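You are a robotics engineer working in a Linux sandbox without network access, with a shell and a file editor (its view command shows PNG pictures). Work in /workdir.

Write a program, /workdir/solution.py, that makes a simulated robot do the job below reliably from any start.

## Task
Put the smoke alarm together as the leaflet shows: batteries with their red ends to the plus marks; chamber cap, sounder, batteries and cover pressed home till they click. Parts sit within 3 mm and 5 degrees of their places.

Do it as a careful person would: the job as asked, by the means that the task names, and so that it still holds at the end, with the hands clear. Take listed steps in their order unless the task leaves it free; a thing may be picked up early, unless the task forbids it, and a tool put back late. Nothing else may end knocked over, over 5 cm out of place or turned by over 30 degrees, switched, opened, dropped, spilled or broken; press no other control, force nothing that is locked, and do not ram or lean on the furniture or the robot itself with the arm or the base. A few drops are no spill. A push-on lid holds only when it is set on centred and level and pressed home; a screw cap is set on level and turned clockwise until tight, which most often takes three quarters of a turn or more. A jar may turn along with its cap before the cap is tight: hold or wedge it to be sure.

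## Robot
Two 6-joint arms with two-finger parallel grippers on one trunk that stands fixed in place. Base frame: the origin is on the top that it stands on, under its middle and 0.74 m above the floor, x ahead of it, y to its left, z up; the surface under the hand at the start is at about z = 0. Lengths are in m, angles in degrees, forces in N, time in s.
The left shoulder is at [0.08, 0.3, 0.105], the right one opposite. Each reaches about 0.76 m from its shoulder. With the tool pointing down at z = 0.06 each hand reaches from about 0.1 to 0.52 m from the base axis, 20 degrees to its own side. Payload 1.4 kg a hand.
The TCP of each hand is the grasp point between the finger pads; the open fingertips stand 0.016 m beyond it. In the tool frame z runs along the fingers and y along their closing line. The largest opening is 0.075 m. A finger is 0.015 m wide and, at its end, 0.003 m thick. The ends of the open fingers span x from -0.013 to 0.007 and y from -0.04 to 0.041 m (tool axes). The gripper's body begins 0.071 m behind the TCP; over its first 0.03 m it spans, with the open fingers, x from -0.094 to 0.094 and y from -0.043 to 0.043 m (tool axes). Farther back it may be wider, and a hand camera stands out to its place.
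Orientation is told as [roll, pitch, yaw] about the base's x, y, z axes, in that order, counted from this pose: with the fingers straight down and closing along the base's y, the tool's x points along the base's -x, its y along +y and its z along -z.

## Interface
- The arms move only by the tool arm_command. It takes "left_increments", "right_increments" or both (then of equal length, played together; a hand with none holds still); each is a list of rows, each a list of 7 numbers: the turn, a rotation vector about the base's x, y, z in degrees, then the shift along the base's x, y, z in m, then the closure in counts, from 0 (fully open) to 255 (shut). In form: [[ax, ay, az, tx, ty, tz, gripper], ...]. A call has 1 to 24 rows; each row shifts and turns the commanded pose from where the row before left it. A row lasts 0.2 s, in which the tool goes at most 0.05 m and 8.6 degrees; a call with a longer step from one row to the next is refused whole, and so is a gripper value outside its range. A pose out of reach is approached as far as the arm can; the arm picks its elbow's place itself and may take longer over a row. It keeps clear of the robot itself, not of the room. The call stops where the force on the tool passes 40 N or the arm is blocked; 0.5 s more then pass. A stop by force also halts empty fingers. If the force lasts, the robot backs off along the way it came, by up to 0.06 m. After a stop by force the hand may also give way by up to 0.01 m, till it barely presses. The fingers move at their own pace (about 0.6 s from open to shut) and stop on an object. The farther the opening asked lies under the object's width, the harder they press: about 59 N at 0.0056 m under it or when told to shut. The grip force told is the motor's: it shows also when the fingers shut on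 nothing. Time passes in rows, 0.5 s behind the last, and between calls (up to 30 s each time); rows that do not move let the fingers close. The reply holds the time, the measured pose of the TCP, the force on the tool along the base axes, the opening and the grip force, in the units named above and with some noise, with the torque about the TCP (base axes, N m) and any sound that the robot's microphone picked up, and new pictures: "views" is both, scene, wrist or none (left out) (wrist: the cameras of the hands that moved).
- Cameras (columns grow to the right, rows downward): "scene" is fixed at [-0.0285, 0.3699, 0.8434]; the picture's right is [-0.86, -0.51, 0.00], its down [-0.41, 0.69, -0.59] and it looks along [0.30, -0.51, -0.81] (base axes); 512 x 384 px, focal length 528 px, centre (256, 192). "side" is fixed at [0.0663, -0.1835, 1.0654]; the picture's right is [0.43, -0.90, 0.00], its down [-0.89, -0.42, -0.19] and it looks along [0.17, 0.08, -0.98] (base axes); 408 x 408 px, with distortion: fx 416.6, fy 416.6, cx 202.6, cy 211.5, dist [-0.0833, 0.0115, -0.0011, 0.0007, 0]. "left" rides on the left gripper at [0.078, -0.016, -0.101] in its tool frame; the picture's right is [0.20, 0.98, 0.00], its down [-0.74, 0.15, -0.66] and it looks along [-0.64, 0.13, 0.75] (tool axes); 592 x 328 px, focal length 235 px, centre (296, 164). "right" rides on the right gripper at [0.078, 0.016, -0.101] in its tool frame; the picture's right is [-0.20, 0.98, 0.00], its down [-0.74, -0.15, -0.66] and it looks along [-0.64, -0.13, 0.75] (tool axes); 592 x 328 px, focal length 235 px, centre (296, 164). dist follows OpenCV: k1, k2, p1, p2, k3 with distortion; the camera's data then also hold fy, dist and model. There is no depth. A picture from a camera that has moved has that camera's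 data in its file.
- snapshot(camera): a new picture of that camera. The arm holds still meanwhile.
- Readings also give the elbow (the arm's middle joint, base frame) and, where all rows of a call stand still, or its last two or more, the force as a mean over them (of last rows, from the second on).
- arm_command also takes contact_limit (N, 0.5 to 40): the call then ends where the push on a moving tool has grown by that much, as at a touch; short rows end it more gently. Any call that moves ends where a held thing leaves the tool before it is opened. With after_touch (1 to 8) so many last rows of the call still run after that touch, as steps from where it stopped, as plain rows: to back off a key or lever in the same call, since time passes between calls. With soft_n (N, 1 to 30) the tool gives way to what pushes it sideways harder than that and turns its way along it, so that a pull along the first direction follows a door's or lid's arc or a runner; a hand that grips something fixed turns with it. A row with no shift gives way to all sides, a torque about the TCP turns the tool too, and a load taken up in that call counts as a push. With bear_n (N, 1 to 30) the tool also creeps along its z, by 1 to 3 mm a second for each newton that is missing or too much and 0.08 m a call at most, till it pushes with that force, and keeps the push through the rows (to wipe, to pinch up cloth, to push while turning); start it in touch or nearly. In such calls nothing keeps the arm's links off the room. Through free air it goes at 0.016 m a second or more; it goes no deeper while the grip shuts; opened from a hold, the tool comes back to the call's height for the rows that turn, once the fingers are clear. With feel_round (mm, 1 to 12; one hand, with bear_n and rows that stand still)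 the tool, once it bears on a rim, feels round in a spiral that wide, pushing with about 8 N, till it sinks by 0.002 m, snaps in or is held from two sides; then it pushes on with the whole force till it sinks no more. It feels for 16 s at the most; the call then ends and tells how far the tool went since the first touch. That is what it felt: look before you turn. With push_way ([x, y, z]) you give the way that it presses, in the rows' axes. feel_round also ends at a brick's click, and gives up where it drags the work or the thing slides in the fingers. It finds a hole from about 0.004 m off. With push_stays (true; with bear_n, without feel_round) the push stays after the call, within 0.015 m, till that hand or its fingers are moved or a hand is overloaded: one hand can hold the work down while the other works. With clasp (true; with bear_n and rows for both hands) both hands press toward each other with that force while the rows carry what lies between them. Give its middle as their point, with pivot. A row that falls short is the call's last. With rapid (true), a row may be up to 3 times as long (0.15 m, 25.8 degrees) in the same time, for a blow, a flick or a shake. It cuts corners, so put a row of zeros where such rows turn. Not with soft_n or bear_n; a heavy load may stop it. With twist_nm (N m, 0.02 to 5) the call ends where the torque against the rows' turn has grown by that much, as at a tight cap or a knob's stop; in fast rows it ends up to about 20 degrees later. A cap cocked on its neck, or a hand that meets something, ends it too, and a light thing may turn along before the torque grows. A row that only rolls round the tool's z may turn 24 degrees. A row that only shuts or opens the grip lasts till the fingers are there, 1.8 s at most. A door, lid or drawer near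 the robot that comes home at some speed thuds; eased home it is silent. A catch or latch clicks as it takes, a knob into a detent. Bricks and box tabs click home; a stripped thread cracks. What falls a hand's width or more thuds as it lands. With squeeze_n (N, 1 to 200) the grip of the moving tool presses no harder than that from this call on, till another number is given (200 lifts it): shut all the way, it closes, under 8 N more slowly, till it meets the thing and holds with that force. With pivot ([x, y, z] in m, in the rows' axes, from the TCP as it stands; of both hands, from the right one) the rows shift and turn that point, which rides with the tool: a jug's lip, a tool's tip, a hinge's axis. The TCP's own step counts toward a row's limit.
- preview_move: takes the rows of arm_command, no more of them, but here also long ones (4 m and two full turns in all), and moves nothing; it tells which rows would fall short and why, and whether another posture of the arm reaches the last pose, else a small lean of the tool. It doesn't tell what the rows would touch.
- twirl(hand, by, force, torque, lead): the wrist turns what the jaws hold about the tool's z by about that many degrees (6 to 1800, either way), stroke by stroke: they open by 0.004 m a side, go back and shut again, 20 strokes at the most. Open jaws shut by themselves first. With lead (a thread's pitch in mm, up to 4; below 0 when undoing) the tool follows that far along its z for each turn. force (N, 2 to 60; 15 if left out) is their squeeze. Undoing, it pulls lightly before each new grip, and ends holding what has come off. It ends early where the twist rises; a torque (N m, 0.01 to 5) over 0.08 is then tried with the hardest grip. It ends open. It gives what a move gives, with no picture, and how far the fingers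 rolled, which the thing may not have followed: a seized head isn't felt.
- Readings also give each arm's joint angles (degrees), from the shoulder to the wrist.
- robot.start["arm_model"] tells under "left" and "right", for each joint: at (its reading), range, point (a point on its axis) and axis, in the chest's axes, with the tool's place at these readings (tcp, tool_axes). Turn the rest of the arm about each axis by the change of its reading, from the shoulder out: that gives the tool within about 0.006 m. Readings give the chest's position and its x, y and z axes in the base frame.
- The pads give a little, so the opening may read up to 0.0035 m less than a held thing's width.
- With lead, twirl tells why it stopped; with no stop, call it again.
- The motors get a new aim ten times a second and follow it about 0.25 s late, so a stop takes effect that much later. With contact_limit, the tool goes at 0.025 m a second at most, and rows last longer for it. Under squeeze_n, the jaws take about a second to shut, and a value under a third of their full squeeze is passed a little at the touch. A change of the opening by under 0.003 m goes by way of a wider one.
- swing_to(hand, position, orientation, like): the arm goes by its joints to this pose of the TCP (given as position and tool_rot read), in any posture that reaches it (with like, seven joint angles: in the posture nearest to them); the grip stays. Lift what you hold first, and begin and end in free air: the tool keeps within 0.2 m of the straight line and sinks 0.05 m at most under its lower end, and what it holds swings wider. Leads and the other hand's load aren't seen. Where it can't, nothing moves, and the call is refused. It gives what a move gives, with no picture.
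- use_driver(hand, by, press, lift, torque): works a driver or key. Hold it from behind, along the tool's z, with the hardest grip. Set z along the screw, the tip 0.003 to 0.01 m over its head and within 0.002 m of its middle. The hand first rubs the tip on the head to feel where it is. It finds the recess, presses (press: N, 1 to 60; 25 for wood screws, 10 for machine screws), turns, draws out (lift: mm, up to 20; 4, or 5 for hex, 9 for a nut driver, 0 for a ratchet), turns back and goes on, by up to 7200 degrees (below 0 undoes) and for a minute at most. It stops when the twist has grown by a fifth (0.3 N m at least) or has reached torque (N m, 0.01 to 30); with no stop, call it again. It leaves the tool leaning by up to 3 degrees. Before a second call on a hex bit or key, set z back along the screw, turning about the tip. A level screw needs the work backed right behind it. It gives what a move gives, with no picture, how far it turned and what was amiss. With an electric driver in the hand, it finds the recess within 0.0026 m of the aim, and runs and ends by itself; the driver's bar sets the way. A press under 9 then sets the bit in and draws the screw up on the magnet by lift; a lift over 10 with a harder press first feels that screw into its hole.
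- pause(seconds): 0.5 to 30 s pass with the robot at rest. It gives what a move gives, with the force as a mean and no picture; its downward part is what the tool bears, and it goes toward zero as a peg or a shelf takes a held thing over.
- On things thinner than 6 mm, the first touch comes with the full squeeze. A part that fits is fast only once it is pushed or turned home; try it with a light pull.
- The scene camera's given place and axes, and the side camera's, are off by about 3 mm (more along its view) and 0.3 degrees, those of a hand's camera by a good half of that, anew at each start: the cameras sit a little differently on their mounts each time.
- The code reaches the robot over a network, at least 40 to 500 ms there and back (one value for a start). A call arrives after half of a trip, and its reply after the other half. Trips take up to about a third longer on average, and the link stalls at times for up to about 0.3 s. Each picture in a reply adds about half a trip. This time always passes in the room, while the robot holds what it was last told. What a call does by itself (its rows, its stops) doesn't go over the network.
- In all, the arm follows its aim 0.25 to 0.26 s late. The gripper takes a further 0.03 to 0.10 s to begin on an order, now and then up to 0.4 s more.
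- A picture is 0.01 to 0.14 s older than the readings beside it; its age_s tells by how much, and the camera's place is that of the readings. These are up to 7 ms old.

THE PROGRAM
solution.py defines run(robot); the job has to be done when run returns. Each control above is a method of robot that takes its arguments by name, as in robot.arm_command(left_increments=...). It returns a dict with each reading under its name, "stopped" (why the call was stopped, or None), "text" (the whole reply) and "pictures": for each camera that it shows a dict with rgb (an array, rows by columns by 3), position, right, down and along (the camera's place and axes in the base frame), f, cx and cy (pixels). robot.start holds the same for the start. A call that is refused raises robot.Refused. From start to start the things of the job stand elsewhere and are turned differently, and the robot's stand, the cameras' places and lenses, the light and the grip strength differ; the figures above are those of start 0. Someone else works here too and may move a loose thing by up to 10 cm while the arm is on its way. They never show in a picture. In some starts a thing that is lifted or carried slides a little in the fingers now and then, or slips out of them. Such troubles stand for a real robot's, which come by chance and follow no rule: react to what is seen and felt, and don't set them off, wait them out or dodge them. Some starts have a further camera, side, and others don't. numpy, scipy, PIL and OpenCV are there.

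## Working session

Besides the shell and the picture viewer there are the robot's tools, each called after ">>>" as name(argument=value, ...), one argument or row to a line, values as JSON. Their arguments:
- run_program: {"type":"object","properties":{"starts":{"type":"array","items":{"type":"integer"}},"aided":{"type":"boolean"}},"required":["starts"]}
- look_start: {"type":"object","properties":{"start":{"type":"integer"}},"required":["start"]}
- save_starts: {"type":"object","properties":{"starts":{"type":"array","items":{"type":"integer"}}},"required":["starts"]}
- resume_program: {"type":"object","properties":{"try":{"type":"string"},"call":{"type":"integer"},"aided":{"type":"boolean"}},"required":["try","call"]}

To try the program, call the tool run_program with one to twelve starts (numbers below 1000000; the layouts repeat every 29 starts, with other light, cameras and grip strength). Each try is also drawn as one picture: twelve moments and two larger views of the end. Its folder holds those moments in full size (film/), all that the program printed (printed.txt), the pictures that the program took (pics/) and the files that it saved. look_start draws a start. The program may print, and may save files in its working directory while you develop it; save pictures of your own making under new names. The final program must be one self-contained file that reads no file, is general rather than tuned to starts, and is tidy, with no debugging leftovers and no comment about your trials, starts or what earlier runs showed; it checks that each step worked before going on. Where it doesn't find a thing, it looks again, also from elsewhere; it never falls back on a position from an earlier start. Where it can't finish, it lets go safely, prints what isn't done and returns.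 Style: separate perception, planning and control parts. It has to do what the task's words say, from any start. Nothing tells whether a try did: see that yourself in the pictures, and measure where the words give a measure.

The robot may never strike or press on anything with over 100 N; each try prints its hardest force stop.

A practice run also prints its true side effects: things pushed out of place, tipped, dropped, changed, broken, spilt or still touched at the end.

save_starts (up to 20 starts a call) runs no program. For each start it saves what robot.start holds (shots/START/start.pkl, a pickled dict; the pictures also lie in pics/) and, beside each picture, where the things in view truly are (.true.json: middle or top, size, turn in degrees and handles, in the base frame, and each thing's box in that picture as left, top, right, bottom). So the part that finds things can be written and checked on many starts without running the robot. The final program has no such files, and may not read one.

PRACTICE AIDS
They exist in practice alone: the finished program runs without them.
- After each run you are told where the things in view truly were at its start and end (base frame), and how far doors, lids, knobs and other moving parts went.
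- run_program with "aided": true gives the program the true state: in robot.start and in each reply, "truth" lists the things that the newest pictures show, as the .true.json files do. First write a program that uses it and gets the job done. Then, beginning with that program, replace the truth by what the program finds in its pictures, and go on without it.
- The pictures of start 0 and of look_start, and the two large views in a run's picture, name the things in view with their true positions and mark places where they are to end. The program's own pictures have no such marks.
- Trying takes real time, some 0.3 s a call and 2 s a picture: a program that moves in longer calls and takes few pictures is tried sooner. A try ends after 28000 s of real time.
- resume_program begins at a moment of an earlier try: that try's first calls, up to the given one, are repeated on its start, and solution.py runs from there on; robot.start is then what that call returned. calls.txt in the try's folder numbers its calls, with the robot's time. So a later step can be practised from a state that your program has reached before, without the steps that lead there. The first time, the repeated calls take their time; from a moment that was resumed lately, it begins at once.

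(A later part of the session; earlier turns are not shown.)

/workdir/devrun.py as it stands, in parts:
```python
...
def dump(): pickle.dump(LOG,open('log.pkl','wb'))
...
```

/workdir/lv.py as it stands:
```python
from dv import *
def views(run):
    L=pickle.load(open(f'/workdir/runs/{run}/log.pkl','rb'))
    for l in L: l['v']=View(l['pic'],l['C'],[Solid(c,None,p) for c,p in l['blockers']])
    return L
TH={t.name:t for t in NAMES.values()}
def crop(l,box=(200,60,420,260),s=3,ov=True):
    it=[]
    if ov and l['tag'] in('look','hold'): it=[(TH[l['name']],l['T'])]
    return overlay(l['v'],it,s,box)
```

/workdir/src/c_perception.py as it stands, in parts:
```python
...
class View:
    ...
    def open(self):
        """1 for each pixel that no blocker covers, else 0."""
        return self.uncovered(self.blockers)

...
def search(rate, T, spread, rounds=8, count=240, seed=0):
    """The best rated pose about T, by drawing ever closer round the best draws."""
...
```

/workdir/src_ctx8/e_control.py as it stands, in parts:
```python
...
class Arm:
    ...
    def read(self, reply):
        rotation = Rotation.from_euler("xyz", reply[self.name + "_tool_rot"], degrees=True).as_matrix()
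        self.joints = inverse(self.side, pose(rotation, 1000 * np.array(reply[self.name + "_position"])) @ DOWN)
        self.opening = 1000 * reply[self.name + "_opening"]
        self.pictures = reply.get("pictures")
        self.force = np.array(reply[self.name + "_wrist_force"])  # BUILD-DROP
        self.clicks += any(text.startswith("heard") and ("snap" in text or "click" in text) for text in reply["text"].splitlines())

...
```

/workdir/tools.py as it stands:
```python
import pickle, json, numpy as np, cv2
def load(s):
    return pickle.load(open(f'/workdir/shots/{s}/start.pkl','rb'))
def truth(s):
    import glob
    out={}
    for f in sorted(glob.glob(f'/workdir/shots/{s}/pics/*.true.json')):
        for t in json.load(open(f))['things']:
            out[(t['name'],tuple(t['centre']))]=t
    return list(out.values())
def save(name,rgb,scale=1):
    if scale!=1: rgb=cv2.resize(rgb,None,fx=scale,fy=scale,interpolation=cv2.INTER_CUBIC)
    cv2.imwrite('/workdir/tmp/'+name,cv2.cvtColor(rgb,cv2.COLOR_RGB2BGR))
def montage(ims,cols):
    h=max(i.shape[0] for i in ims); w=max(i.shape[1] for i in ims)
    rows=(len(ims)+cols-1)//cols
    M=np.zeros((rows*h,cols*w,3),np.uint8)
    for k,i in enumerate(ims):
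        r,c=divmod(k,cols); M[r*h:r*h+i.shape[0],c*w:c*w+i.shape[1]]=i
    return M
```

```bash
cd /workdir && cat src/a_geometry.py
```

```text
"""Assembles the smoke alarm with two arms and their wrist cameras.

Lengths are in mm and angles in degrees. Poses are 4 x 4 matrices.
"""
import re
from contextlib import suppress
from functools import cached_property

import cv2
import numpy as np
from scipy.optimize import least_squares
from scipy.spatial import ConvexHull
from scipy.spatial.transform import Rotation

inv = np.linalg.inv
norm = np.linalg.norm
X, Y, Z = 0, 1, 2


class Setback(Exception):
    """A step did not work out."""


class Surprise(Setback):
    """Things turned out to lie otherwise than a plan took them to."""


class Blocked(Setback):
    """An arm has no way to where it should go."""


# =============================================================================
# Geometry
# =============================================================================

def pose(rotation=np.eye(3), position=(0, 0, 0)):
    rotation, position = np.asarray(rotation), np.asarray(position)
    T = np.zeros(np.broadcast_shapes(rotation.shape[:-2], position.shape[:-1]) + (4, 4))
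    T[..., :3, :3], T[..., :3, 3], T[..., 3, 3] = rotation, position, 1
    return T


def shift(x=0, y=0, z=0):
    return pose(position=np.stack(np.broadcast_arrays(x, y, z), -1))


def turn(axis, angle):
    c, s = np.cos(np.radians(angle)), np.sin(np.radians(angle))
    T = np.zeros(np.shape(angle) + (4, 4)) + np.eye(4)
    i, j = (axis + 1) % 3, (axis + 2) % 3
    T[..., i, i], T[..., i, j], T[..., j, i], T[..., j, j] = c, -s, s, c
    return T


def standing(x, y, yaw=0, z=0):
    return shift(x, y, z) @ turn(Z, yaw)


def apply(T, points):
    points = np.asarray(points, float)
    moved = np.atleast_2d(points) @ np.swapaxes(T[..., :3, :3], -1, -2) + T[..., None, :3, 3]
    return moved[..., 0, :] if points.ndim == 1 else moved


def nudged(T, step):
    """T shifted by step[:3] and turned about its own origin by step[3:], in outer axes."""
    step = np.asarray(step, float)
    spin = Rotation.from_rotvec(step[..., 3:].reshape(-1, 3), degrees=True).as_matrix().reshape(step.shape[:-1] + (3, 3))
    return pose(spin @ T[..., :3, :3], T[..., :3, 3] + step[..., :3])


def gap(A, B):
    """The step that nudges A into B."""
    spin = Rotation.from_matrix(B[..., :3, :3] @ np.swapaxes(A[..., :3, :3], -1, -2))
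    return np.concatenate([B[..., :3, 3] - A[..., :3, 3], spin.as_rotvec(degrees=True)], -1)


def distance(A, B):
    return norm((A - B)[:3, 3])


def heading(vector):
    return np.degrees(np.arctan2(vector[..., 1], vector[..., 0]))


def upright(T):
    """The pose on the table that is nearest to T."""
    return standing(*T[:2, 3], heading(T[:3, X]))


def wrapped(angle):  # BUILD-DROP
    return (angle + 180) % 360 - 180  # BUILD-DROP


class Solid:
    """A convex body with a colour."""

    def __init__(self, corners, colour=None, planes=None):
        self.corners, self.colour = np.asarray(corners, float), colour
        if planes is None:
            planes = np.unique(ConvexHull(self.corners).equations.round(5), axis=0)
        self.planes = planes

    def at(self, T):
        return Solid(apply(T, self.corners), self.colour, self.planes @ inv(T))

    def clearance(self, points):
        """How far the points lie outside; never more than the true distance."""
        return (points @ self.planes[:, :3].T + self.planes[:, 3]).max(-1)

    def entry(self, eye, points, margin=0.0):
        """The share of the way from the eye to each point at which the body begins, or inf."""
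        start = self.planes[:, :3] @ eye + self.planes[:, 3] - margin
        slope = (points - eye) @ self.planes[:, :3].T + 1e-9
        crossing = -start / slope
        enter = np.where(slope < 0, crossing, 0).max(-1)
        leave = np.where(slope > 0, crossing, np.inf).min(-1)
        return np.where(enter < leave, np.maximum(enter, 0), np.inf)


def block(xs, ys, zs, colour=None):
    return Solid([(x, y, z) for x in xs for y in ys for z in zs], colour)


def ring_points(radius, z, count, x=0.0, y=0.0):
    a = (np.arange(count) + 0.5) * 2 * np.pi / count
    return np.c_[x + radius * np.cos(a), y + radius * np.sin(a), np.full(count, z)]


def drum(radius, zs, colour=None, x=0.0, y=0.0):
    return Solid(np.vstack([ring_points(radius, z, 24, x, y) for z in zs]), colour)


def placed(solids, T):
    return [solid.at(T) for solid in solids]


def hidden(eye, points, solids, margin):
    covered = np.zeros(len(points), bool)
    for solid in solids:
        covered |= solid.entry(eye, points, margin) < 1
    return covered


# =============================================================================
# The robot
# =============================================================================

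SIDES = {"left": -1, "right": 1}
DOWN = turn(Y, 180)
UPPER_ARM, FOREARM, WRIST_DROP = 264.0, (245.0, 0.0, 60.0), 74.0
TCP_OFFSET = (44.0, 0.0, 166.2)
JOINT_LOW = np.array([-148, -88, 2, -88, 2, -118.0])
JOINT_HIGH = np.array([173, 118, 175, 88, 178, 118.0])
OPENING = 75.0
FINGERTIP = 16.0
FOOT_AXIS = ((60, -372, 45), (60, -228, 45))


def shoulder(side):
    return np.array([60.0, -300.0 * side, 105.0])


def link_poses(side, joints):
    """Poses of the upper arm, forearm, wrist, wrist centre and tool."""
    q = np.moveaxis(np.asarray(joints, float), -1, 0)
    upper = shift(*shoulder(side)) @ turn(Z, side * q[0]) @ shift(20) @ turn(Y, q[1])
    fore = upper @ shift(z=UPPER_ARM) @ turn(Y, q[2] - 90)
    wrist = fore @ shift(*FOREARM) @ turn(Y, q[3] - 90)
    centre = wrist @ shift(z=-WRIST_DROP) @ turn(X, -side * (q[4] - 90))
    tool = centre @ turn(Z, -side * q[5]) @ DOWN @ shift(*TCP_OFFSET)
    return upper, fore, wrist, centre, tool


def forward(side, joints):
    return link_poses(side, joints)[-1]


def inverse(side, tool):
    """Joint angles for tool poses, elbow up; the elbow's is nan where they are too far."""
    centre = apply(tool, -np.array(TCP_OFFSET)) - shoulder(side)
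    swing = heading(centre)
    R = turn(Z, -swing) @ tool @ DOWN
    pitch = np.arctan2(R[..., 0, 2], R[..., 2, 2])
    roll = np.degrees(np.arcsin(np.clip(-R[..., 1, 2], -1, 1)))
    spin = np.degrees(np.arctan2(R[..., 1, 0], R[..., 1, 1]))
    out = np.hypot(centre[..., 0], centre[..., 1]) - 20 + WRIST_DROP * np.sin(pitch)
    up = centre[..., 2] + WRIST_DROP * np.cos(pitch)
    fore = norm(FOREARM)
    cosine = (out ** 2 + up ** 2 - UPPER_ARM ** 2 - fore ** 2) / (2 * UPPER_ARM * fore)
    bend = np.arccos(np.where(np.abs(cosine) < 0.999, cosine, np.nan))
    lift = np.degrees(np.arctan2(out, up)
                      - np.arctan2(fore * np.sin(bend), UPPER_ARM + fore * np.cos(bend)))
    elbow = np.degrees(bend + np.arctan2(FOREARM[2], FOREARM[0]))
    return np.stack([side * swing, lift, elbow, np.degrees(pitch) + 180 - lift - elbow,
                     90 - side * roll, -side * spin], -1)


def joint_room(joints, which=slice(6)):
    """The least angle that is left to a joint's limit or to the stretched elbow."""
    room = np.minimum(joints - JOINT_LOW - (0, 0, 28, 0, 0, 0), JOINT_HIGH - joints)
    return np.nan_to_num(room[..., which].min(-1), nan=-99.0)


def jacobian(side, joints):
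    """Step of the tool for one degree of each joint, in columns."""
    return gap(forward(side, joints), forward(side, joints + 0.01 * np.eye(6))).T / 0.01


def nominal_mount(side):
    """The wrist camera's pose in the tool frame."""
    mount = shift(77.8, 15.7, -101.0) @ turn(Z, 101.7) @ turn(X, -41.07)
    return np.diag([1, side, 1, 1]) @ mount @ np.diag([side, 1, 1, 1])


# A finger's corners: x, z and the thickness outward from its pad.
FINGER = np.array([(x, y, z) for x, z, thick in (
    (7, 16, 2), (0, 16, 2), (8.5, -9, 5), (-21, -7, 5), (8.5, -57, 24), (-46, -36, 12), (8.5, -66, 25), (-50, -66, 25))
    for y in (0, thick)])
FINGERS = {k: [Solid(corners * (1, k, 1)) for corners in (FINGER[:8], FINGER[4:])] for k in (-1, 1)}
PALM = block((-94, 14), (-62, 62), (-100, -59))


def hand_solids(opening):
    return [PALM] + [solid.at(shift(y=k * opening / 2)) for k in FINGERS for solid in FINGERS[k]]


def arm_balls(side, opening):
    """Balls (x, y, z, radius) that cover each link of link_poses, in its own frame."""
    fingers = [(x, k * (opening / 2 + y), z, radius) for k in (-1, 1) for x, y, z, radius in (
        (5, 1.5, 14, 2), (1, 1.5, 14, 2), (5, 2, 6, 3), (-5, 2, 6, 3), (4, 2, -3, 4), (-12, 2, -3, 4), (3, 4, -16, 6),
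        (-10, 4, -16, 6), (-22, 4, -16, 6), (0, 7, -32, 10), (-28, 6, -32, 10), (-4, 12, -56, 15), (-40, 12, -56, 15))]
    palm = [(x, y, -85, 26) for x in (-8, -70) for y in (-40, 0, 40)]
    camera = [(82, 16 * side, -112, 30), (40, 8 * side, -110, 25)]
    return [np.array(balls, float) for balls in (
        [(0, 0, z, 48) for z in (0, 66, 132, 198, 264)],
        [(0, 0, 0, 45), (60, 0, 55, 42), (120, 0, 60, 38), (180, 0, 60, 38), (245, 0, 60, 45)],
        [(30, 0, -25, 40), (75, 0, -70, 40), (30, 0, -74, 38)],
        [(0, 0, 0, 40), (0, 0, -45, 38)],
        fingers + palm + camera)]


def body_balls(side, joints, opening, load=np.zeros((0, 4))):
    """Centres, radii and link numbers of the balls that cover an arm and its load."""
    groups = arm_balls(side, opening)
    groups[-1] = np.vstack([groups[-1], load])
    centres = [apply(T, balls[:, :3]) for T, balls in zip(link_poses(side, joints), groups)]
    links = np.repeat(np.arange(len(groups)), [len(balls) for balls in groups])
    return np.concatenate(centres, -2), np.vstack(groups)[:, 3], links


def axis_distance(points, start, end):
    way = np.subtract(end, start)
    share = np.clip(((points - start) * way).sum(-1) / (way * way).sum(-1), 0, 1)
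    return norm(points - start - share[..., None] * way, axis=-1)


def guard_room(joints, opening):
    """How far a posture is from being refused as too near the robot's own body; the same for both arms.

    The robot keeps balls round its hand out of capsules round its mast, foot and upper arm.
    """
    upper, _, wrist, _, tool = link_poses(1, joints)
    half = opening / 2
    pairs = ((-1, half + 1.5, -4, 18), (-44, half - 12.5, -67, 48), (-3, half + 12.5, -60, 24), (-99, 53, -67, 5))
    balls = np.vstack([pairs, np.multiply(pairs, (1, -1, 1, 1)), (88, 21, -114, 19), (-63, 7, -87, 41)])
    centres = np.concatenate([apply(tool, balls[:, :3]), apply(wrist, [(81, 16, -76)])], -2)
    capsules = (((-5, 0, 0), (-5, 0, 39), 46), ((15, 0, 60), (-226, 0, 600), 19), (*FOOT_AXIS, 33),
                ((60, -300, 101), (60, -300, 103), 56), (apply(upper, [(-2, 0, 28)]), apply(upper, [(-50, 0, 264)]), 43))
    gaps = np.min([axis_distance(centres, start, end) - radius for start, end, radius in capsules], 0)
    return (gaps - np.r_[balls[:, 3], 20]).min(-1)


def foot_room(points):
    """How far points are from the rounded bulk of the nearer arm's foot, which overhangs the table."""
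    return axis_distance(np.where([0, 1, 0], -np.abs(points), points), *FOOT_AXIS) - 42


def arm_solids(side, joints, opening):
    """Convex bodies round the links of an arm, to tell what it hides."""
    centres, radii, links = body_balls(side, joints, opening)
    spokes = np.array([(x, y, z) for x in (-1, 0, 1) for y in (-1, 0, 1) for z in (-1, 0, 1) if x or y or z])
    shells = centres[:, None] + radii[:, None, None] * spokes / norm(spokes, axis=1)[:, None]
    groups = [links == 0, links == 1, (links == 2) | (links == 3), (links == 4) & (radii > 20)]
    return ([Solid(shells[group].reshape(-1, 3)) for group in groups]
            + placed(hand_solids(opening), forward(side, joints)))
```

```bash
cd /workdir && grep -n "=====" runs/033_start343/dev.txt; awk '/===== battery/{c++} c>=1' runs/033_start343/dev.txt | cut -c1-190 | head -120; ls r*.py; cat r9.py
```

```text
4:===== circuit board
24:===== insect screen
48:===== chamber cap
92:===== sounder
117:===== plunger
139:===== battery
248:===== battery
309:===== cover
===== battery
234 t=404 cpu=46 PLAN right battery RELAY from [119. -74.  -0.] to [  35. -210.   -0.] merit 21.7 open 38 tips [0.  0.  2.5] cost 0.0
238 stock hover battery:2/-1(t0.8,d4) battery:1/1(t0.7,d4) cover:None rest:6(t0.5,d7) leaflet:6
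238 look battery [-1.06 -0.49  2.8  -0.08  0.1  -0.93] 0.92 
241 look battery [-1.07  1.75  0.19 -0.03  0.04  0.23] 0.97 
243 look battery [ 0.06  0.53 -0.59 -0.02  0.02  0.1 ] 0.97 
252  hold [ 0.23 -0.81 -0.22 -0.   -0.03  0.11] 1.00 at [ 1.7  -0.55 17.21] open 13.2 true [117.4 -72.4  22. ] yaw 38.0 tilt 4
256  hold [ 0.09  0.02 -0.17  0.    0.15  0.1 ] 0.97 at [ 1.8  -0.53 17.04] open 13.2 true [  35.1 -210.2   19. ] yaw -90.0 tilt 3
257    lower [-2.32 -0.23  9.11  0.07  0.63  0.06] F [-1.7  0.5  0.7]
258    lower [-2.58  0.51  4.13  0.08  0.23 -0.04] F [0.6 0.1 1.6]
259    lower [-2.12  0.3   2.96  0.07  0.33 -0.04] F [-1.8 -0.1  2.8]
260    lower [-1.9   0.24  2.67  0.18  0.23 -0.04] F [ 0.8 -1.5  6.5]
261    lower [-2.19 -0.38  2.87  0.08  0.23 -0.14] F [ 0.4 -0.9  6.7]
263 t=451 cpu=48 PLAN right battery final from [  86. -151.   -0.] to [44.  1. 30.] merit 10.4 open 38 tips [0.  0.  2.5] cost 3.0
267 stock hover battery:3/0(t0.9,d4) battery:3/-1(t0.8,d4) cover:None rest:6(t0.5,d7) leaflet:6
267 look battery [-0.66  0.44  2.65  0.01  0.03 -0.7 ] 0.96 
269 look battery [-0.86 -0.01  0.57  0.03  0.06 -0.  ] 0.94 
271 look battery [0.01 0.11 0.49 0.02 0.05 0.12] 0.93 
280  hold [-0.61 -0.86 -0.39 -0.01  0.11  0.38] 0.97 at [ 1.32 -0.47 17.25] open 13.1 true [  84.2 -148.3   23. ] yaw -23.0 tilt 2
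283  hold [-0.7   0.04  0.23  0.01  0.67 -0.82] 0.53 at [ 0.63 -0.44 17.49] open 13.1 true [44.5 -4.2 55. ] yaw -90.0 tilt 1
283  bearings [ 2.5  -0.38 -0.69  0.09  0.54  0.11]
285  hold [-4.81 -0.08  4.8   0.03 -1.98 -1.46] 0.74 at [-3.49 -0.55 22.05] open 13.1 true [41.5 -2.2 53. ] yaw -90.0 tilt 2
285  bearings [ 0.19 -0.05  0.02 -0.1   0.15 -0.05]
289    lower [-1.64 -0.34 10.17 -0.04 -0.03  0.08] F [0.9 0.4 1.4]
290    lower [-0.67  0.31  8.38 -0.04 -0.03  0.08] F [-1.6 -0.9  1. ]
291    lower [-0.05  1.06  8.18  0.36 -0.12  0.06] F [1.  0.3 3.3]
292    lower [ 0.01  0.89  7.89  0.46 -0.03 -0.23] F [-1.1 -0.4  3.5]
293  hold [ 0.36 -0.   -0.13  0.   -0.11 -0.2 ] 0.58 at [-3.13 -0.56 21.92] open 13.1 true [43.5  4.8 50. ] yaw -91.0 tilt 3
293  bearings [-0.63  1.71  0.58  0.1  -0.02  0.35]
294    press 6 [-0.59  1.44  7.77  0.35 -0.16 -0.2 ] F [1.8 1.4 5.7]
295    press 10 [-1.31  0.34  6.42  0.36  0.04  0.04] F [-1.1  2.  10.2]
296    press 14 [-3.32 -0.07  0.49 -0.06  0.52 -0.05] F [ 0.   0.9 11.2]
297    press 18 [-1.91 -4.37 -4.43 -0.96  0.51 -0.34] F [ 1.   0.6 17.8]
298    press 22 [-5.24 -3.88 -7.97 -1.16  0.9  -0.06] F [ 0.3 -1.1 24.2]
299    press 26 [ -5.45  -6.15 -13.67  -1.36   1.09  -0.32] F [-1.2  1.3 26.7]
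300    press 30 [ -6.34  -4.71 -14.59  -1.36   1.    -0.04] F [-0.6 -1.2 35.4]
   ! 301 arm_command stopped in row 5 (right hand): the force on the tool passed its limit at 40 N (the readings are from after the stop); the commanded pose is now the measured one ['stoppe
301 Setback: the right hand met something 
306  hold [ 5.46  0.08 -7.41  0.01  6.65  1.14] 0.97 at [ 1.97 -0.48 14.64] open 13.2 true [  77.2 -152.3   22. ] yaw -25.0 tilt 7
307    lower [-4.65 -6.34  0.51 -1.75 -0.71  0.  ] F [ 6.5 -0.5  0.6]
308    lower [-4.81 -5.69 -0.56 -1.49 -0.59  0.09] F [-0.6 -1.1  4.9]
309    lower [-4.92 -5.8  -0.96 -1.49 -0.59  0.19] F [-1.5 -1.1  6.9]
310    lower [-4.49 -6.44 -1.08 -1.65 -0.75  0.2 ] F [ 1.9 -1.8  9.2]
312 t=533 cpu=53 PLAN right battery RELAY from [  81. -149.   -0.] to [ 105. -175.   -0.] merit 24.3 open 38 tips [0.  0.  2.5] cost 0.0
316 stock hover battery:2/-1(t0.9,d4) battery:0/-3(t0.9,d4) cover:None rest:6(t0.5,d7) leaflet:6
316 look battery [-1.46  0.58  2.65  0.04  0.1  -2.42] 0.94 
320 look battery [-0.35 -1.9  -0.42  0.03  0.07 -0.14] 0.94 
322 look battery [ 0.18  0.19 -0.51  0.03  0.07  0.09] 0.96 
331  hold [ 1.3  -3.89 -0.53 -0.03  0.82 -0.07] 1.00 at [ 3.31 -0.22 15.21] open 13.3 true [  68.2 -163.3   15. ] yaw -23.0 tilt 15
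334  hold [-0.04 -0.07  0.06 -0.    0.01  0.21] 1.00 at [ 3.27 -0.29 15.26] open 13.3 true [ 100.1 -180.3    8. ] yaw -90.0 tilt 13
335    lower [-4.72 -3.63  2.   -0.86  1.26 -0.33] F [ 0.6 -0.2  7.6]
336    lower [-4.43 -2.45  1.88 -0.86  1.16  0.08] F [ 1.7 -1.  10.1]
337    lower [-4.67 -3.4   1.27 -1.05  0.85 -0.01] F [ 0.8 -1.  11.6]
339 t=576 cpu=56 PLAN right battery final from [ 105. -175.   -0.] to [44.  1. 30.] merit 15.7 open 38 tips [0.  0.  2.5] cost 0.0
344 stock hover battery:3/0(t0.9,d4) battery:4/0(t0.9,d4) cover:None rest:5(t0.5,d5) leaflet:5
344 look battery [-0.15 -2.17  2.39  0.27  0.    0.37] 0.92 
348 look battery [-0.76 -1.08 -0.35 -0.12 -0.   -0.09] 0.93 
350 look battery [-0.12  0.33 -0.63 -0.07 -0.   -0.11] 0.90 
359  hold [ 0.4   1.19  0.02  0.01 -0.4  -0.33] 0.12 at [ -0.89 -10.06  16.09] open 13.3 true [  73.1 -183.3   16. ] yaw -91.0 tilt 159
362  hold [0.26 1.37 0.11 0.01 0.02 0.25] 0.18 at [-1.04 -9.88 16.18] open 13.3 true [26.5 -6.2 55. ] yaw -91.0 tilt 159
362  bearings [-1.58 -0.32  0.15 -0.04 -0.65 -0.33]
364  hold [ 0.41  0.62 -0.09  0.   -0.55  0.15] 0.18 at [ -0.88 -10.63  15.98] open 13.3 true [27.5 -7.2 42. ] yaw -91.0 tilt 157
364  bearings [-0.47  1.16 -0.33  0.06  0.12  0.19]
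368    lower [-7.42 -6.25  2.84  1.11 -1.4  -0.2 ] F [-2.7 -1.   7.5]
369    lower [-7.55 -6.1   2.87  1.32 -1.69 -0.11] F [-2.8 -3.   6.8]
370    lower [-7.21 -6.55  2.8   1.62 -1.89 -0.32] F [-3.1 -1.1  8.3]
371  hold [-0.02  1.   -0.11  0.01  0.19  0.49] 0.20 at [ -1.32 -10.25  15.96] open 13.3 true [26.5 -8.2 40. ] yaw -91.0 tilt 159
371  bearings [ 0.36 -0.68  1.11 -0.3  -0.07  0.03]
372    press 6 [-7.52 -6.31  3.16  1.31 -1.65 -0.18] F [-2.7 -2.8 11.3]
373    press 10 [-7.45 -6.56  2.66  1.21 -1.56 -0.27] F [-3.4 -1.4 13.7]
374    press 14 [-7.53 -6.58  2.04  1.11 -1.25 -0.17] F [-3.1 -1.1 20. ]
375    press 18 [-7.83 -6.39  1.53  1.21 -1.26 -0.27] F [-2.3 -0.6 23.8]
376    press 22 [-8.35 -6.88 -1.77  1.2  -0.96 -0.26] F [-2.9 -1.3 25.6]
377    press 26 [-10.36  -7.82  -4.08   0.99  -0.66  -0.26] F [-3.5 -1.6 31.9]
378    press 30 [-10.56  -7.55  -4.59   0.99  -0.66  -0.26] F [-3.3 -2.2 35.2]
   ! 379 arm_command stopped in row 4 (right hand): the force on the tool passed its limit at 41 N (the readings are from after the stop); the commanded pose is now the measured one ['stoppe
379 Setback: the right hand met something 
383  hold [ 0.65  1.34  0.01  0.01 -0.42 -1.01] 0.12 at [-0.65 -9.9  16.08] open 13.3 true [  77.1 -178.3   11. ] yaw -91.0 tilt 155
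384    lower [-2.14  1.5   2.7  -0.01  0.61 -0.19] F [0.2 1.7 4.5]
385    lower [-1.97  1.3   2.63 -0.    0.31 -0.2 ] F [1.8 3.2 4.1]
386    lower [-2.21  1.41  1.63  0.1   0.41 -0.2 ] F [-1.5  1.1  9.5]
387    lower [-2.03  0.99  1.63 -0.    0.51 -0.19] F [-3.2  3.   9. ]
388    lower [-2.23  1.37  1.62 -0.01  0.51 -0.19] F [-2.   1.2 10.1]
390 t=665 cpu=60 PLAN right battery final from [  91. -179.   -0.] to [44.  1. 30.] merit 10.6 open 38 tips [0.  0.  2.5] cost 6.0
394 stock hover battery:4/0(t0.9,d4) battery:5/0(t0.9,d4) cover:None rest:9(t0.6,d5) leaflet:6
394 look battery [-0.07 -4.82  3.56  0.01 -0.    0.4 ] 0.93 
397 look battery [ 0.04  0.64  0.11  0.   -0.    0.21] 0.96 
399 look battery [-0.62  0.94 -1.12 -0.24 -0.    0.24] 0.95 
408  hold [-0.56 -0.17 -0.07 -0.   -0.16 -0.23] 0.96 at [ 3.26 -0.59 18.14] open 13.1 true [  69.1 -178.3   14. ] yaw -91.0 tilt 180
411  hold [-0.04 -0.09  0.08 -0.    0.02 -0.16] 0.92 at [ 3.22 -0.68 18.22] open 13.1 true [41.5 -5.2 55. ] yaw -91.0 tilt 179
411  bearings [ 1.54 -1.57 -1.06  0.09  0.54 -0.06]
413  hold [-0.1  -0.03  0.11 -0.   -0.04 -0.  ] 0.94 at [ 3.13 -0.71 18.33] open 13.1 true [41.5 -2.2 50. ] yaw -90.0 tilt 178
413  bearings [-0.2  -0.09 -0.05  0.04 -0.12 -0.13]
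417    lower [0.55 1.09 6.36 0.17 0.12 0.39] F [-0.2  0.1  1.5]
418    lower [0.85 0.68 4.58 0.27 0.02 0.06] F [1.9 1.1 6.4]
419    lower [ 1.1   0.41  4.37  0.37 -0.16 -0.01] F [2.1 1.2 5.5]
   ! 420 arm_command None ['heard: snap']
420    lower [-0.19  1.61 -0.69  0.26  0.12  0.29] F [-2.1 -0.6  6.5]
421    lower [ 1.33  0.15 -0.77  0.27  0.03  0.16] F [-0.3  0.2  6.8]
422    lower [ 0.23  1.11 -0.99  0.27  0.03  0.26] F [ 0.6 -0.2  9.7]
423  hold [-0.03 -0.01  0.01  0.   -0.03  0.05] 0.67 at [ 3.1  -0.72 18.35] open 13.1 true [44.5 -0.2 37. ] yaw -90.0 tilt 177
423  bearings [ 0.27  0.55  0.84 -0.01 -0.16 -0.01]
424    press 6 [ 0.71  0.95 -0.81  0.49 -0.02  0.03] F [-2.5 -0.9  9.7]
426  hold [-0.   -0.03  0.01 -0.    0.01 -0.08] 0.69 at [ 3.1  -0.75 18.36] open 13.1 true [44.5 -0.2 37. ] yaw -90.0 tilt 177
426  bearings [-0.19  0.57 -0.45 -0.2   0.17  0.05]
426    seated [ 0.74  1.85 -0.5   0.48  0.03  0.22] F [-1.7 -0.9  6.1]
429  bearings [-1.05  0.19 -0.71  0.14 -0.04  0.19]
429 look battery [0.22 0.16 0.88 0.23 0.01 0.09] 0.77 true [44.5 -0.2 37. ] yaw -90.0 tilt 168
checkpoint 429
===== battery
429 t=727 cpu=69 PLAN right battery final from [  34. -206.   -0.] to [-44.   1.  30.] merit 15.8 open 38 tips [0.  0.  2.5] cost 0.0
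433 stock hover battery:0/0(t0.9,d4) cover:None rest:1(t0.9,d4) leaflet:3
433 look battery [-0.01 -1.77  3.27  0.04  0.    0.13] 0.91 
436 look battery [-0.75  1.59 -0.06 -0.1  -0.    0.23] 0.93 
438 look battery [ 0.1   0.34 -0.81 -0.12 -0.   -0.05] 0.91 
446  hold [ 0.74 -0.91 -0.24 -0.   -0.15  0.39] 0.88 at [ 4.35 -0.77 17.39] open 13.2 true [  35.1 -209.2   21. ] yaw -90.0 tilt 13
449  hold [-0.03 -0.1   0.01 -0.   -0.02  0.18] 0.84 at [ 4.32 -0.87 17.4 ] open 13.2 true [-48.5  -2.1  54. ] yaw -90.0 tilt 12
449  bearings [ 0.08  0.5  -0.47  0.2  -0.65 -0.21]
451  hold [ 0.01 -0.03  0.   -0.    0.04  0.02] 0.82 at [ 4.32 -0.89 17.4 ] open 13.2 true [-47.5  -3.1  51. ] yaw -90.0 tilt 12
451  bearings [ 0.72 -0.75  0.09  0.    0.13 -0.18]
r1.py
r2.py
r3.py
r4.py
r5.py
r6.py
r7.py
r8.py
r9.py
from lv import *
import re
rows=[]
for d in sorted(glob.glob('runs/03[23]_*')+glob.glob('runs/029_*')):
    L=[l for l in pickle.load(open(d+'/log.pkl','rb')) if l['tag']=='hold' and l['name']=='battery']
    ls=open(d+'/dev.txt').read().split('\n');part=None
    for k,l in enumerate(ls):
        if l.startswith('====='): part=l[6:]
        if part=='battery' and ('heard: snap' in l or 'press 26' in l):
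            m=re.search(r'(\d+) +(lower|press \d+) \[.*\] F \[(.*)\]',ls[k+1]);n=int(m[1])
            H=[h for h in L if h['n']<n];h=H[-2] if len(H)>1 else H[-1];T=h['T']
            tip=apply(inv(T),(3,0,16));rows.append((tip[2],tip[1],np.degrees(np.arcsin(T[2,1])),float(m[3].split()[2]),d[5:],'FAIL'*('press 26' in l)))
for r in sorted(rows)[:22]+sorted(rows)[-5:]: print('tips z %.1f y %.1f pitch %.0f F %.0f %s %s'%r)
r=np.array([x[:4] for x in rows if not x[5]]);print(len(r),np.corrcoef(r[:,0],r[:,3])[0,1],np.percentile(r[:,0],[5,50,95]))
```

```bash
cd /workdir && cat > r10.py <<'E'
import glob,re,numpy as np,collections
H=collections.defaultdict(list);J=[]
for d in sorted(glob.glob('runs/02[5-9]_*')+glob.glob('runs/03[23]_*')):
    try: ls=open(d+'/dev.txt').read().split('\n')
    except: continue
    part=None
    for k,l in enumerate(ls):
        if l.startswith('====='): part=l[6:]
        if 'heard: snap' in l:
            m=re.search(r'(\d+) +(lower|press \d+) \[(.*)\] F \[(.*)\]',ls[k+1])
            p=re.search(r'(\d+) +(lower|press \d+) \[(.*)\] F \[(.*)\]',ls[k-1])
            if m: H[part].append((float(m[3].split()[2]),float(p[3].split()[2]) if p else 0,float(m[4].split()[2]),int(m[2].split()[1]) if 'press' in m[2] else 0))
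        m=re.search(r'(\d+) +hold \[(.*?)\] ([\d.]+) at',l)
        if m:
            g=np.array(m[2].split(),float)
            if np.hypot(g[0],g[2])>2.5 or abs(g[4])>4: J.append((float(m[3]),d[5:],m[1],part,g.round(1)))
for p,r in H.items():
    r=np.array(r);print(p,len(r),'h at click',np.percentile(r[:,0],[0,5,50,100]).round(1),'h before',np.percentile(r[:,1],[0,5,50,100]).round(1),'F',np.percentile(r[:,2],[50,95,100]).round(),'nom',np.bincount(r[:,3].astype(int)).nonzero()[0],np.bincount(r[:,3].astype(int))[np.bincount(r[:,3].astype(int)).nonzero()[0]])
for j in sorted(J,key=lambda j:j[0]): print(*j)
E
python3 r10.py; cat runs/034_*/printed.txt | head -40
```

```text
chamber cap 51 h at click [-6.5 -3.4 -0.5  2.5] h before [-4.7 -1.9  0.9  7.2] F [11. 16. 19.] nom [ 6 10 14 18] [ 1 35 13  2]
sounder 51 h at click [-2.5 -0.9  0.8  2.6] h before [-1.2 -0.1  2.1  5.5] F [2. 5. 7.] nom [0 6] [50  1]
battery 101 h at click [-2.6 -0.7  0.9  4.2] h before [-0.3  0.   3.9  7.6] F [ 8. 12. 15.] nom [ 0  6 10 14 18] [ 8 17 69  6  1]
cover 50 h at click [0.9 1.  1.6 2.2] h before [0.  0.  2.8 6.8] F [4. 8. 9.] nom [0 6] [40 10]
0.7 032_start339 74 insect screen [-4.5  1.2  0.3 -0.  -1.   0. ]
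0.7 033_start146 93 chamber cap [ 5.5  0.9 -5.6  0.1 -4.8  0. ]
0.71 027_start142 333 battery [-2.2  0.4  2.6  0.  -3.2 -0.3]
0.72 033_start150 89 insect screen [-3.8  0.7 -1.1 -0.  -0.7  0. ]
0.73 027_start144 300 battery [-1.8 -0.4  1.8 -0.   2.1  0.7]
0.73 032_start335 299 battery [-2.  -0.2  1.5 -0.   2.5  0.5]
0.73 033_start345 79 insect screen [-2.5  0.9 -3.2 -0.1  1.6 -0. ]
0.74 027_start140 311 battery [-2.6 -0.2  2.6 -0.   1.6 -0.3]
0.74 033_start343 285 battery [-4.8 -0.1  4.8  0.  -2.  -1.5]
0.75 029_start75 249 plunger [ 0.9  0.3 -2.6 -0.1 -2.1 -0. ]
0.75 032_start328 256 plunger [ 1.9  0.6 -4.  -0.2 -2.4 -0. ]
0.75 033_start150 297 battery [-2.2  0.4  2.5  0.  -2.8 -0.8]
0.76 029_start210 69 insect screen [ 2.3 -0.4 -3.3 -0.2  2.8  0. ]
0.76 029_start23 246 battery [-2.  -0.2  1.6 -0.   2.6  0.3]
0.76 032_start340 228 chamber cap [ 0.7  0.4 -0.5  0.1 -5.5  0. ]
0.77 025_start11 247 battery [ 1.6  0.3 -2.1  0.   4.9  0. ]
0.77 032_start341 272 battery [-2.7 -0.5  2.2 -0.   1.2  0.4]
0.78 027_start142 77 insect screen [-3.5  0.  -1.8 -0.   0.4 -0. ]
0.78 027_start142 337 battery [-2.8  0.2  1.8  0.   2.4 -0. ]
0.78 033_start146 91 chamber cap [ 0.5  0.2 -0.2  0.  -4.   0. ]
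0.78 033_start346 256 battery [ 2.6  0.7 -3.7  0.   5.1 -0.1]
0.79 029_start117 98 chamber cap [ 0.8  0.5 -0.9  0.  -6.6  0. ]
0.79 029_start210 318 battery [-3.2  0.2  2.5 -0.  -1.4  0.4]
0.8 032_start333 94 chamber cap [ 0.8  0.4 -0.6  0.  -6.5  0. ]
0.81 027_start142 267 battery [ 2.1 -0.4 -2.5 -0.   5.  -0.7]
0.81 029_start23 110 chamber cap [-1.3 -0.5  1.1  0.   7.6 -0. ]
0.81 032_start336 356 cover [-2.4  1.  -0.6 -0.1 -0.  -0. ]
0.81 033_start145 264 battery [-6.6 -0.2 -1.7  0.  -9.2  0.3]
0.82 025_start11 307 battery [-2.6 -0.3  2.  -0.   1.7  0.5]
0.82 025_start9 289 battery [-0.3  0.   3.5  0.  -1.2 -0.2]
0.82 029_start23 100 chamber cap [ 0.9  0.5 -0.9  0.  -7.6  0. ]
0.82 032_start340 238 chamber cap [ 1.  -0.6 -1.8 -0.   8.8  0. ]
0.83 025_start22 206 battery [-1.9 -0.4  2.1 -0.  -1.7 -0.4]
0.83 029_start210 308 battery [ 2.2 -0.4 -2.7  0.   5.2 -0.2]
0.83 029_start41 97 chamber cap [-7.  -2.6  5.7  0.  10.9 -0. ]
0.84 029_start210 229 battery [ 2.6 -0.4 -2.8 -0.   7.5 -0.9]
0.84 032_start332 356 battery [-1.7 -0.4  2.  -0.  -1.3 -0.6]
0.84 033_start146 115 chamber cap [-5.  -1.   5.   0.1  9.4 -0. ]
0.84 033_start149 212 battery [ 1.9  0.2 -2.6  0.   5.3  0.6]
0.85 029_start23 95 chamber cap [-6.5 -1.1  4.8 -0.1 11.9  0. ]
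0.85 029_start52 234 battery [-3.  -0.4  3.7  0.  -2.6 -0.8]
0.85 032_start328 327 battery [-3.5 -0.4  3.9 -0.  -3.2 -1. ]
0.85 033_start146 248 battery [-1.6 -0.3  2.  -0.  -1.4  0. ]
0.85 033_start148 89 chamber cap [ 1.2 -2.8 -4.9 -0.  -0.3 -0. ]
0.85 033_start344 238 battery [ 2.2  0.4 -2.4  0.   5.7 -0.3]
0.86 027_start116 102 chamber cap [ 0.2  0.3  0.1  0.1 -4.7  0. ]
0.86 029_start75 269 battery [ 2.   0.4 -2.4  0.   4.6  0.3]
0.86 033_start149 226 battery [-2.  -0.3  1.6 -0.  -0.8  0.7]
0.86 033_start345 297 battery [ 1.8 -0.2 -1.8 -0.   4.8 -0.6]
0.87 029_start75 343 battery [-2.2 -0.4  2.6 -0.  -1.8 -0.5]
0.87 032_start332 298 battery [-5.  -0.3  5.   0.  -5.2 -2.2]
0.87 032_start333 236 battery [ 2.2  0.2 -1.8 -0.   4.7  0.8]
0.87 033_start147 327 battery [-2.  -0.4  2.5 -0.  -1.5 -0.1]
0.88 027_start140 353 battery [-3.3 -0.5  3.8 -0.  -3.2 -0.4]
0.88 029_start41 112 chamber cap [  5.8   1.3  -5.4  -0.  -10.2  -0. ]
0.88 033_start145 266 battery [ 6.1  0.1  2.4 -0.   8.5 -0.2]
0.88 033_start150 238 battery [-2.8  0.3  3.  -0.  -3.   0.9]
0.88 033_start342 64 circuit board [ -4.6  -0.4  13.3   0.2 -11.3  -0.2]
0.88 033_start345 309 battery [-2.1  0.3  1.9  0.  -1.8 -0.1]
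0.89 027_start142 320 battery [ 3.1 -0.6 -3.7 -0.   7.7 -0.6]
0.89 029_start117 108 chamber cap [-1.  -0.5  1.  -0.   6.3  0. ]
0.89 029_start52 254 battery [ 1.4  0.4 -1.6 -0.   4.2 -0.1]
0.89 033_start145 63 insect screen [ 2.8  0.4 -3.8  0.   3.  -0. ]
0.89 033_start150 285 battery [ 3.9 -0.8 -4.6  0.   9.  -0.5]
0.9 027_start17 290 battery [ 7.4  2.   0.1 -0.   2.2 -1.8]
0.9 029_start23 98 chamber cap [  5.7   1.   -4.7  -0.  -12.9  -0. ]
0.9 032_start334 292 battery [-3.8 -0.3  3.8  0.  -4.7 -1.1]
0.9 032_start334 358 battery [-3.2 -0.5  3.1 -0.  -3.9 -0.7]
0.91 029_start75 281 battery [-2.2 -0.4  2.1 -0.  -1.3  0.5]
0.91 032_start333 106 chamber cap [-1.2 -0.5  1.1 -0.   5.8  0. ]
0.91 033_start148 281 battery [-2.5 -1.   1.3 -0.  -1.5  0.2]
0.91 033_start342 289 battery [-2.7 -0.2  3.   0.  -2.6 -1. ]
0.92 025_start11 45 circuit board [ -4.7   0.2   5.7  -0.5 -13.8  -0.1]
0.92 033_start146 329 battery [-4.4 -0.3  4.3  0.  -4.4 -1.4]
0.92 033_start344 249 battery [-2.6 -0.6  2.6 -0.  -3.6  0.8]
0.92 033_start346 291 battery [ 5.6  0.3 -0.6  0.   3.6  1.4]
0.93 025_start13 70 circuit board [ -4.9  -0.1   9.9   0.4 -13.7   0.2]
0.93 025_start2 62 insect screen [ 2.6  1.2 -0.4  0.  -0.4  0. ]
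0.93 032_start337 328 battery [ 6.5  0.5  0.1  0.  -0.4  0.9]
0.94 029_start205 119 chamber cap [ 2.7  0.6 -3.1  0.  -0.4  0. ]
0.94 032_start337 171 chamber cap [2.4 0.  3.6 0.  3.6 0. ]
0.96 025_start2 92 chamber cap [-4.8 -0.8  4.7  0.  -8.5  0. ]
0.96 025_start2 94 chamber cap [ 2.8  0.8 -3.2  0.1 -1.   0. ]
0.96 032_start336 161 chamber cap [-0.7  0.   1.   0.1 -4.1  0. ]
0.96 033_start147 116 chamber cap [-2.8 -0.2  4.6  0.  -6.8 -0. ]
0.97 027_start46 201 sounder [-0.  -0.3 -2.6 -0.  -0.2 -0. ]
0.97 033_start343 306 battery [ 5.5  0.1 -7.4  0.   6.6  1.1]
0.98 025_start17 278 battery [ 3.7 -0.2  3.1 -0.  -6.   0.6]
0.98 027_start143 245 battery [ 4.7  0.2 -0.2  0.   1.6  0.5]
0.98 029_start205 116 chamber cap [-4.8 -1.5  4.   0.  -7.5  0. ]
0.98 033_start147 119 chamber cap [ 2.6  0.8 -3.2  0.   0.1  0. ]
0.98 033_start148 356 cover [-3.8 -0.9  1.6  0.3 -3.5 -0. ]
1.0 029_start75 303 battery [ 6.2  0.   2.8 -0.  -2.7  1.1]
t: 507.3
left_position: [0.1794, 0.3292, 0.1301]
left_tool_rot: [0.2, 1.7, 17.1]
left_wrist_force: [-0.3, 0.0, 0.6]
left_ft_torque: [0.01, 0.02, 0.06]
left_opening: 0.0453
left_finger_force: 0.1
left_joint angles: [-14.5, -21.7, 0.0, 121.2, 82.2, 90.1, 2.7]
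left_elbow: [-0.0144, 0.282, 0.3515]
right_position: [0.3607, -0.0902, 0.0494]
right_tool_rot: [3.2, 12.7, -88.4]
right_wrist_force: [1.6, 1.3, 15.8]
right_ft_torque: [-0.21, 0.04, 0.0]
right_opening: 0.0134
right_finger_force: 52.3
right_joint angles: [23.9, 12.0, 0.0, 112.3, 47.9, 79.6, 113.4]
right_elbow: [0.127, -0.2674, 0.3634]
right joints allow a turn about the tool's z of: [0.0, -240.0]
chest position: [-0.0, -0.0, 0.1049]
chest a
start meas-aim [0. 0. 0. 0. 0. 0.] F [ 1.6  1.3 15.8]
rest meas-aim [-0.  -0.1 -0.1 -0.   0.   0. ] F [ 1.4  2.  16.7]
up meas-aim [ -1.7   0.4 -28.6  -1.7   0.2   0.2] F [ 1.9  4.3 -0.5]
rest meas-aim [ -1.7   0.4 -28.5  -1.8   0.2   0.2] F [ 1.8  4.9 -0.9]
every row is in reach
swing meas-aim [ 2.1  2.8  1.6  0.7 -0.6  0.1] F [-1.  -1.3 -0.4]
t: 512.6
left_position: [0.1794, 0.3292, 0.1301]
left_tool_rot: [0.2, 1.7, 17.1]
left_wrist_force: [-0.5, 0.6, -0.3]
left_ft_torque: [-0.01, -0.01, 0.02]
left_opening: 0.0453
left_finger_force: 0.0
left_joint angles: [-14.5, -21.7, 0.0, 121.2, 82.2, 90.1, 2.7]
left_elbow: [-0.0144, 0.282, 0.3515]
right_position: [0.3625, -0.0883, 0.0523]
right_tool_rot: [4.4, 11.5, -87.7]
right_wrist_force: [-1.0, -1.3, -0.4]
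right_ft_torque: [0.09, -0.06, 0.06]
right_opening: 0.0134
```

```bash
cd /workdir && cat dv.py | head -60; cat > r11.py <<'E'
"collect hold sequences with truth"
from lv import *
seqs=[]
for d in sorted(glob.glob('runs/029_*')+glob.glob('runs/03[23]_*')):
    L=pickle.load(open(d+'/log.pkl','rb'));cur=None;prev=None
    for k,l in enumerate(L):
        if l['tag']!='hold': continue
        if prev is None or not (np.allclose(l['guess'],prev['T']) or np.allclose(l['guess'],prev['guess'])):
            cur=[];seqs.append((d[5:],l['name'],cur))
        b=L[k+1] if k+1<len(L) and L[k+1]['tag']=='bearings' and L[k+1]['n']==l['n'] and L[k+1]['T'] is not None else None
        cur.append(dict(pic=l['pic'],guess=l['guess'],T=l['T'],mount=l['mount'],opening=l['opening'],share=l['share'],n=l['n'],cam=b and b['T'],base=l['base'],truth=l['truth']))
        prev=l
pickle.dump(seqs,open('tmp/seqs.pkl','wb'));print(len(seqs),sum(len(s[2]) for s in seqs))
print([ (t['name'],t['centre'],t['yaw']) for t in seqs[0][2][2]['truth']])
E
python3 r11.py; ls -la tmp/seqs.pkl
```

```text
"dev helpers"
import sys;sys.path.insert(0,'/workdir/src');sys.path.insert(0,'/workdir')
import pickle,json,time,glob
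from c_perception import *
from tools import *
np.set_printoptions(precision=2,suppress=True,linewidth=200)
def readq(d,h):
    T=pose(Rotation.from_euler('xyz',d[h+'_tool_rot'],degrees=True).as_matrix()@DOWN[:3,:3],1000*np.array(d[h+'_position']))
    return inverse(SIDES[h],T)
def overlay(view,items,s=3,box=None,pad=20,gamma=.75):
    im=cv2.resize((255*(view.rgb/255)**gamma).astype(np.uint8),None,fx=s,fy=s,interpolation=cv2.INTER_CUBIC);U=[]
    for th,T in items:
        o=visible_outline(view,th,T)
        if not len(o): continue
        uv=view.project(apply(T,o[:,:3]));U.append(uv)
        f,n,px=find_edges(view,moved(o,T),2);ok=f&(np.abs(((px-uv)*n).sum(1))<.7)
        for p,k in zip((uv+.5)*s-.5,ok): cv2.circle(im,(int(p[0]*16),int(p[1]*16)),16,(0,255,255) if k else (255,0,255),-1,cv2.LINE_AA,4)
    if box=='auto' and U:
        u=U[0];box=np.r_[np.maximum(u.min(0)-pad,0),u.max(0)+pad].astype(int)
    if box is not None and not isinstance(box,str): im=im[box[1]*s:box[3]*s,box[0]*s:box[2]*s]
    return im
NAMES={'circuit board':CIRCUIT,'insect screen':SCREEN,'chamber cap':CAP,'sounder':SOUNDER,'red test plunger':PLUNGER,'blue battery':BATTERY,'alarm cover':COVER}
def tpose(t):
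    c=1000*np.array(t['centre']);return standing(c[0],c[1],t['yaw']+90,max(0,c[2]-500*t['size'][2]) if c[2]-500*t['size'][2]>2 else 0)
def tboard(tr):
    r=[t for t in tr if t['name']=='battery rest'][0]
    return standing(1000*r['centre'][0],1000*r['centre'][1],r['yaw']+90)@shift(56,185)
def bundle(groups,make,par,free,reaches=(4,3,2,2,2,2),sig=3.):
    """groups: list of dict(views,T,T0,spread,[arg]); make(par,arg)->Thing"""
    par=dict(par);p0=dict(par);probes=np.vstack([np.zeros(6),0.01*np.eye(6)])
    for reach in reaches:
        H=np.eye(len(free))/sig**2;g=np.array([par[k]-p0[k] for k in free])/sig**2;R=[]
        ths={}
        def mk(k,arg):
            if (k,arg) not in ths:
                p=dict(par)
                if k: p[k]+=.01
                ths[k,arg]=make(p,arg)
            return ths[k,arg]
        for G in groups:
            th=mk(None,G.get('arg'));G['T'],G['share']=fit(G['views'],th,G['T0'],G['spread'],(reach,),G['T']);T=G['T']
            A=[];B=[];r=[]
            for v in G['views']:
                eye=apply(inv(T),v.eye);o=th.outline(eye);vis=~hidden(eye,o[:,:3],th.solids,-.6)&v.sees(apply(T,o[:,:3]))
                if not vis.any(): continue
                f,n,px=find_edges(v,moved(o,T),reach);f&=vis
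                res=lambda TT,oo:((v.project(apply(TT,oo[f,:3]))-px[f])*n[f]).sum(-1)
                m=res(nudged(T,probes),o);r.append(m[0]);B.append((m[1:]-m[0])/.01)
                a=[]
                for k in free:
                    oo=mk(k,G.get('arg')).outline(eye);a.append((res(T,oo)-m[0])/.01 if len(oo)==len(o) else 0*m[0])
                A.append(np.array(a))
            if not r: continue
            A,B,r=np.hstack(A),np.hstack(B),np.hstack(r);w=1/(1+(5*r/reach)**2)/(.3*reach)**2;R.append(r)
            S=np.diag(1/np.square(G['spread']));K=inv((B*w)@B.T+S);AB=(A*w)@B.T
            H+=(A*w)@A.T-AB@K@AB.T;g+=(A*w)@r-AB@K@((B*w)@r+S@gap(G['T0'],T))
        d=-np.linalg.solve(H,g)
        for k,x in zip(free,d): par[k]+=x
        print(reach,'med',np.median(np.abs(np.hstack(R))).round(3),'share',np.mean([G['share'] for G in groups]).round(2))
    print(', '.join(f'{k}={par[k]:.2f}({s:.2f})' for k,s in zip(free,np.sqrt(np.diag(inv(H))))))
314 1322
[('circuit board', [0.319, -0.091, 0.053], -90.0), ('insect screen', [0.387, 0.087, 0.005], 6.0), ('red test plunger', [0.335, 0.31, 0.022], -160.0), ('chamber cap', [0.291, 0.112, 0.006], -147.0), ('sounder', [0.081, -0.018, 0.008], 119.0), ('blue battery', [0.438, -0.081, 0.007], -172.0), ('blue battery', [0.135, -0.186, 0.007], 51.0), ('alarm cover', [0.494, -0.33, 0.027], -163.0), ('battery rest', [0.265, -0.275, 0.006], -90.0), ('leaflet', [0.617, -0.011, 0.133], -90.0)]
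-rw-r--r-- 1 agent agent 773043128 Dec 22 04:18 tmp/seqs.pkl
```

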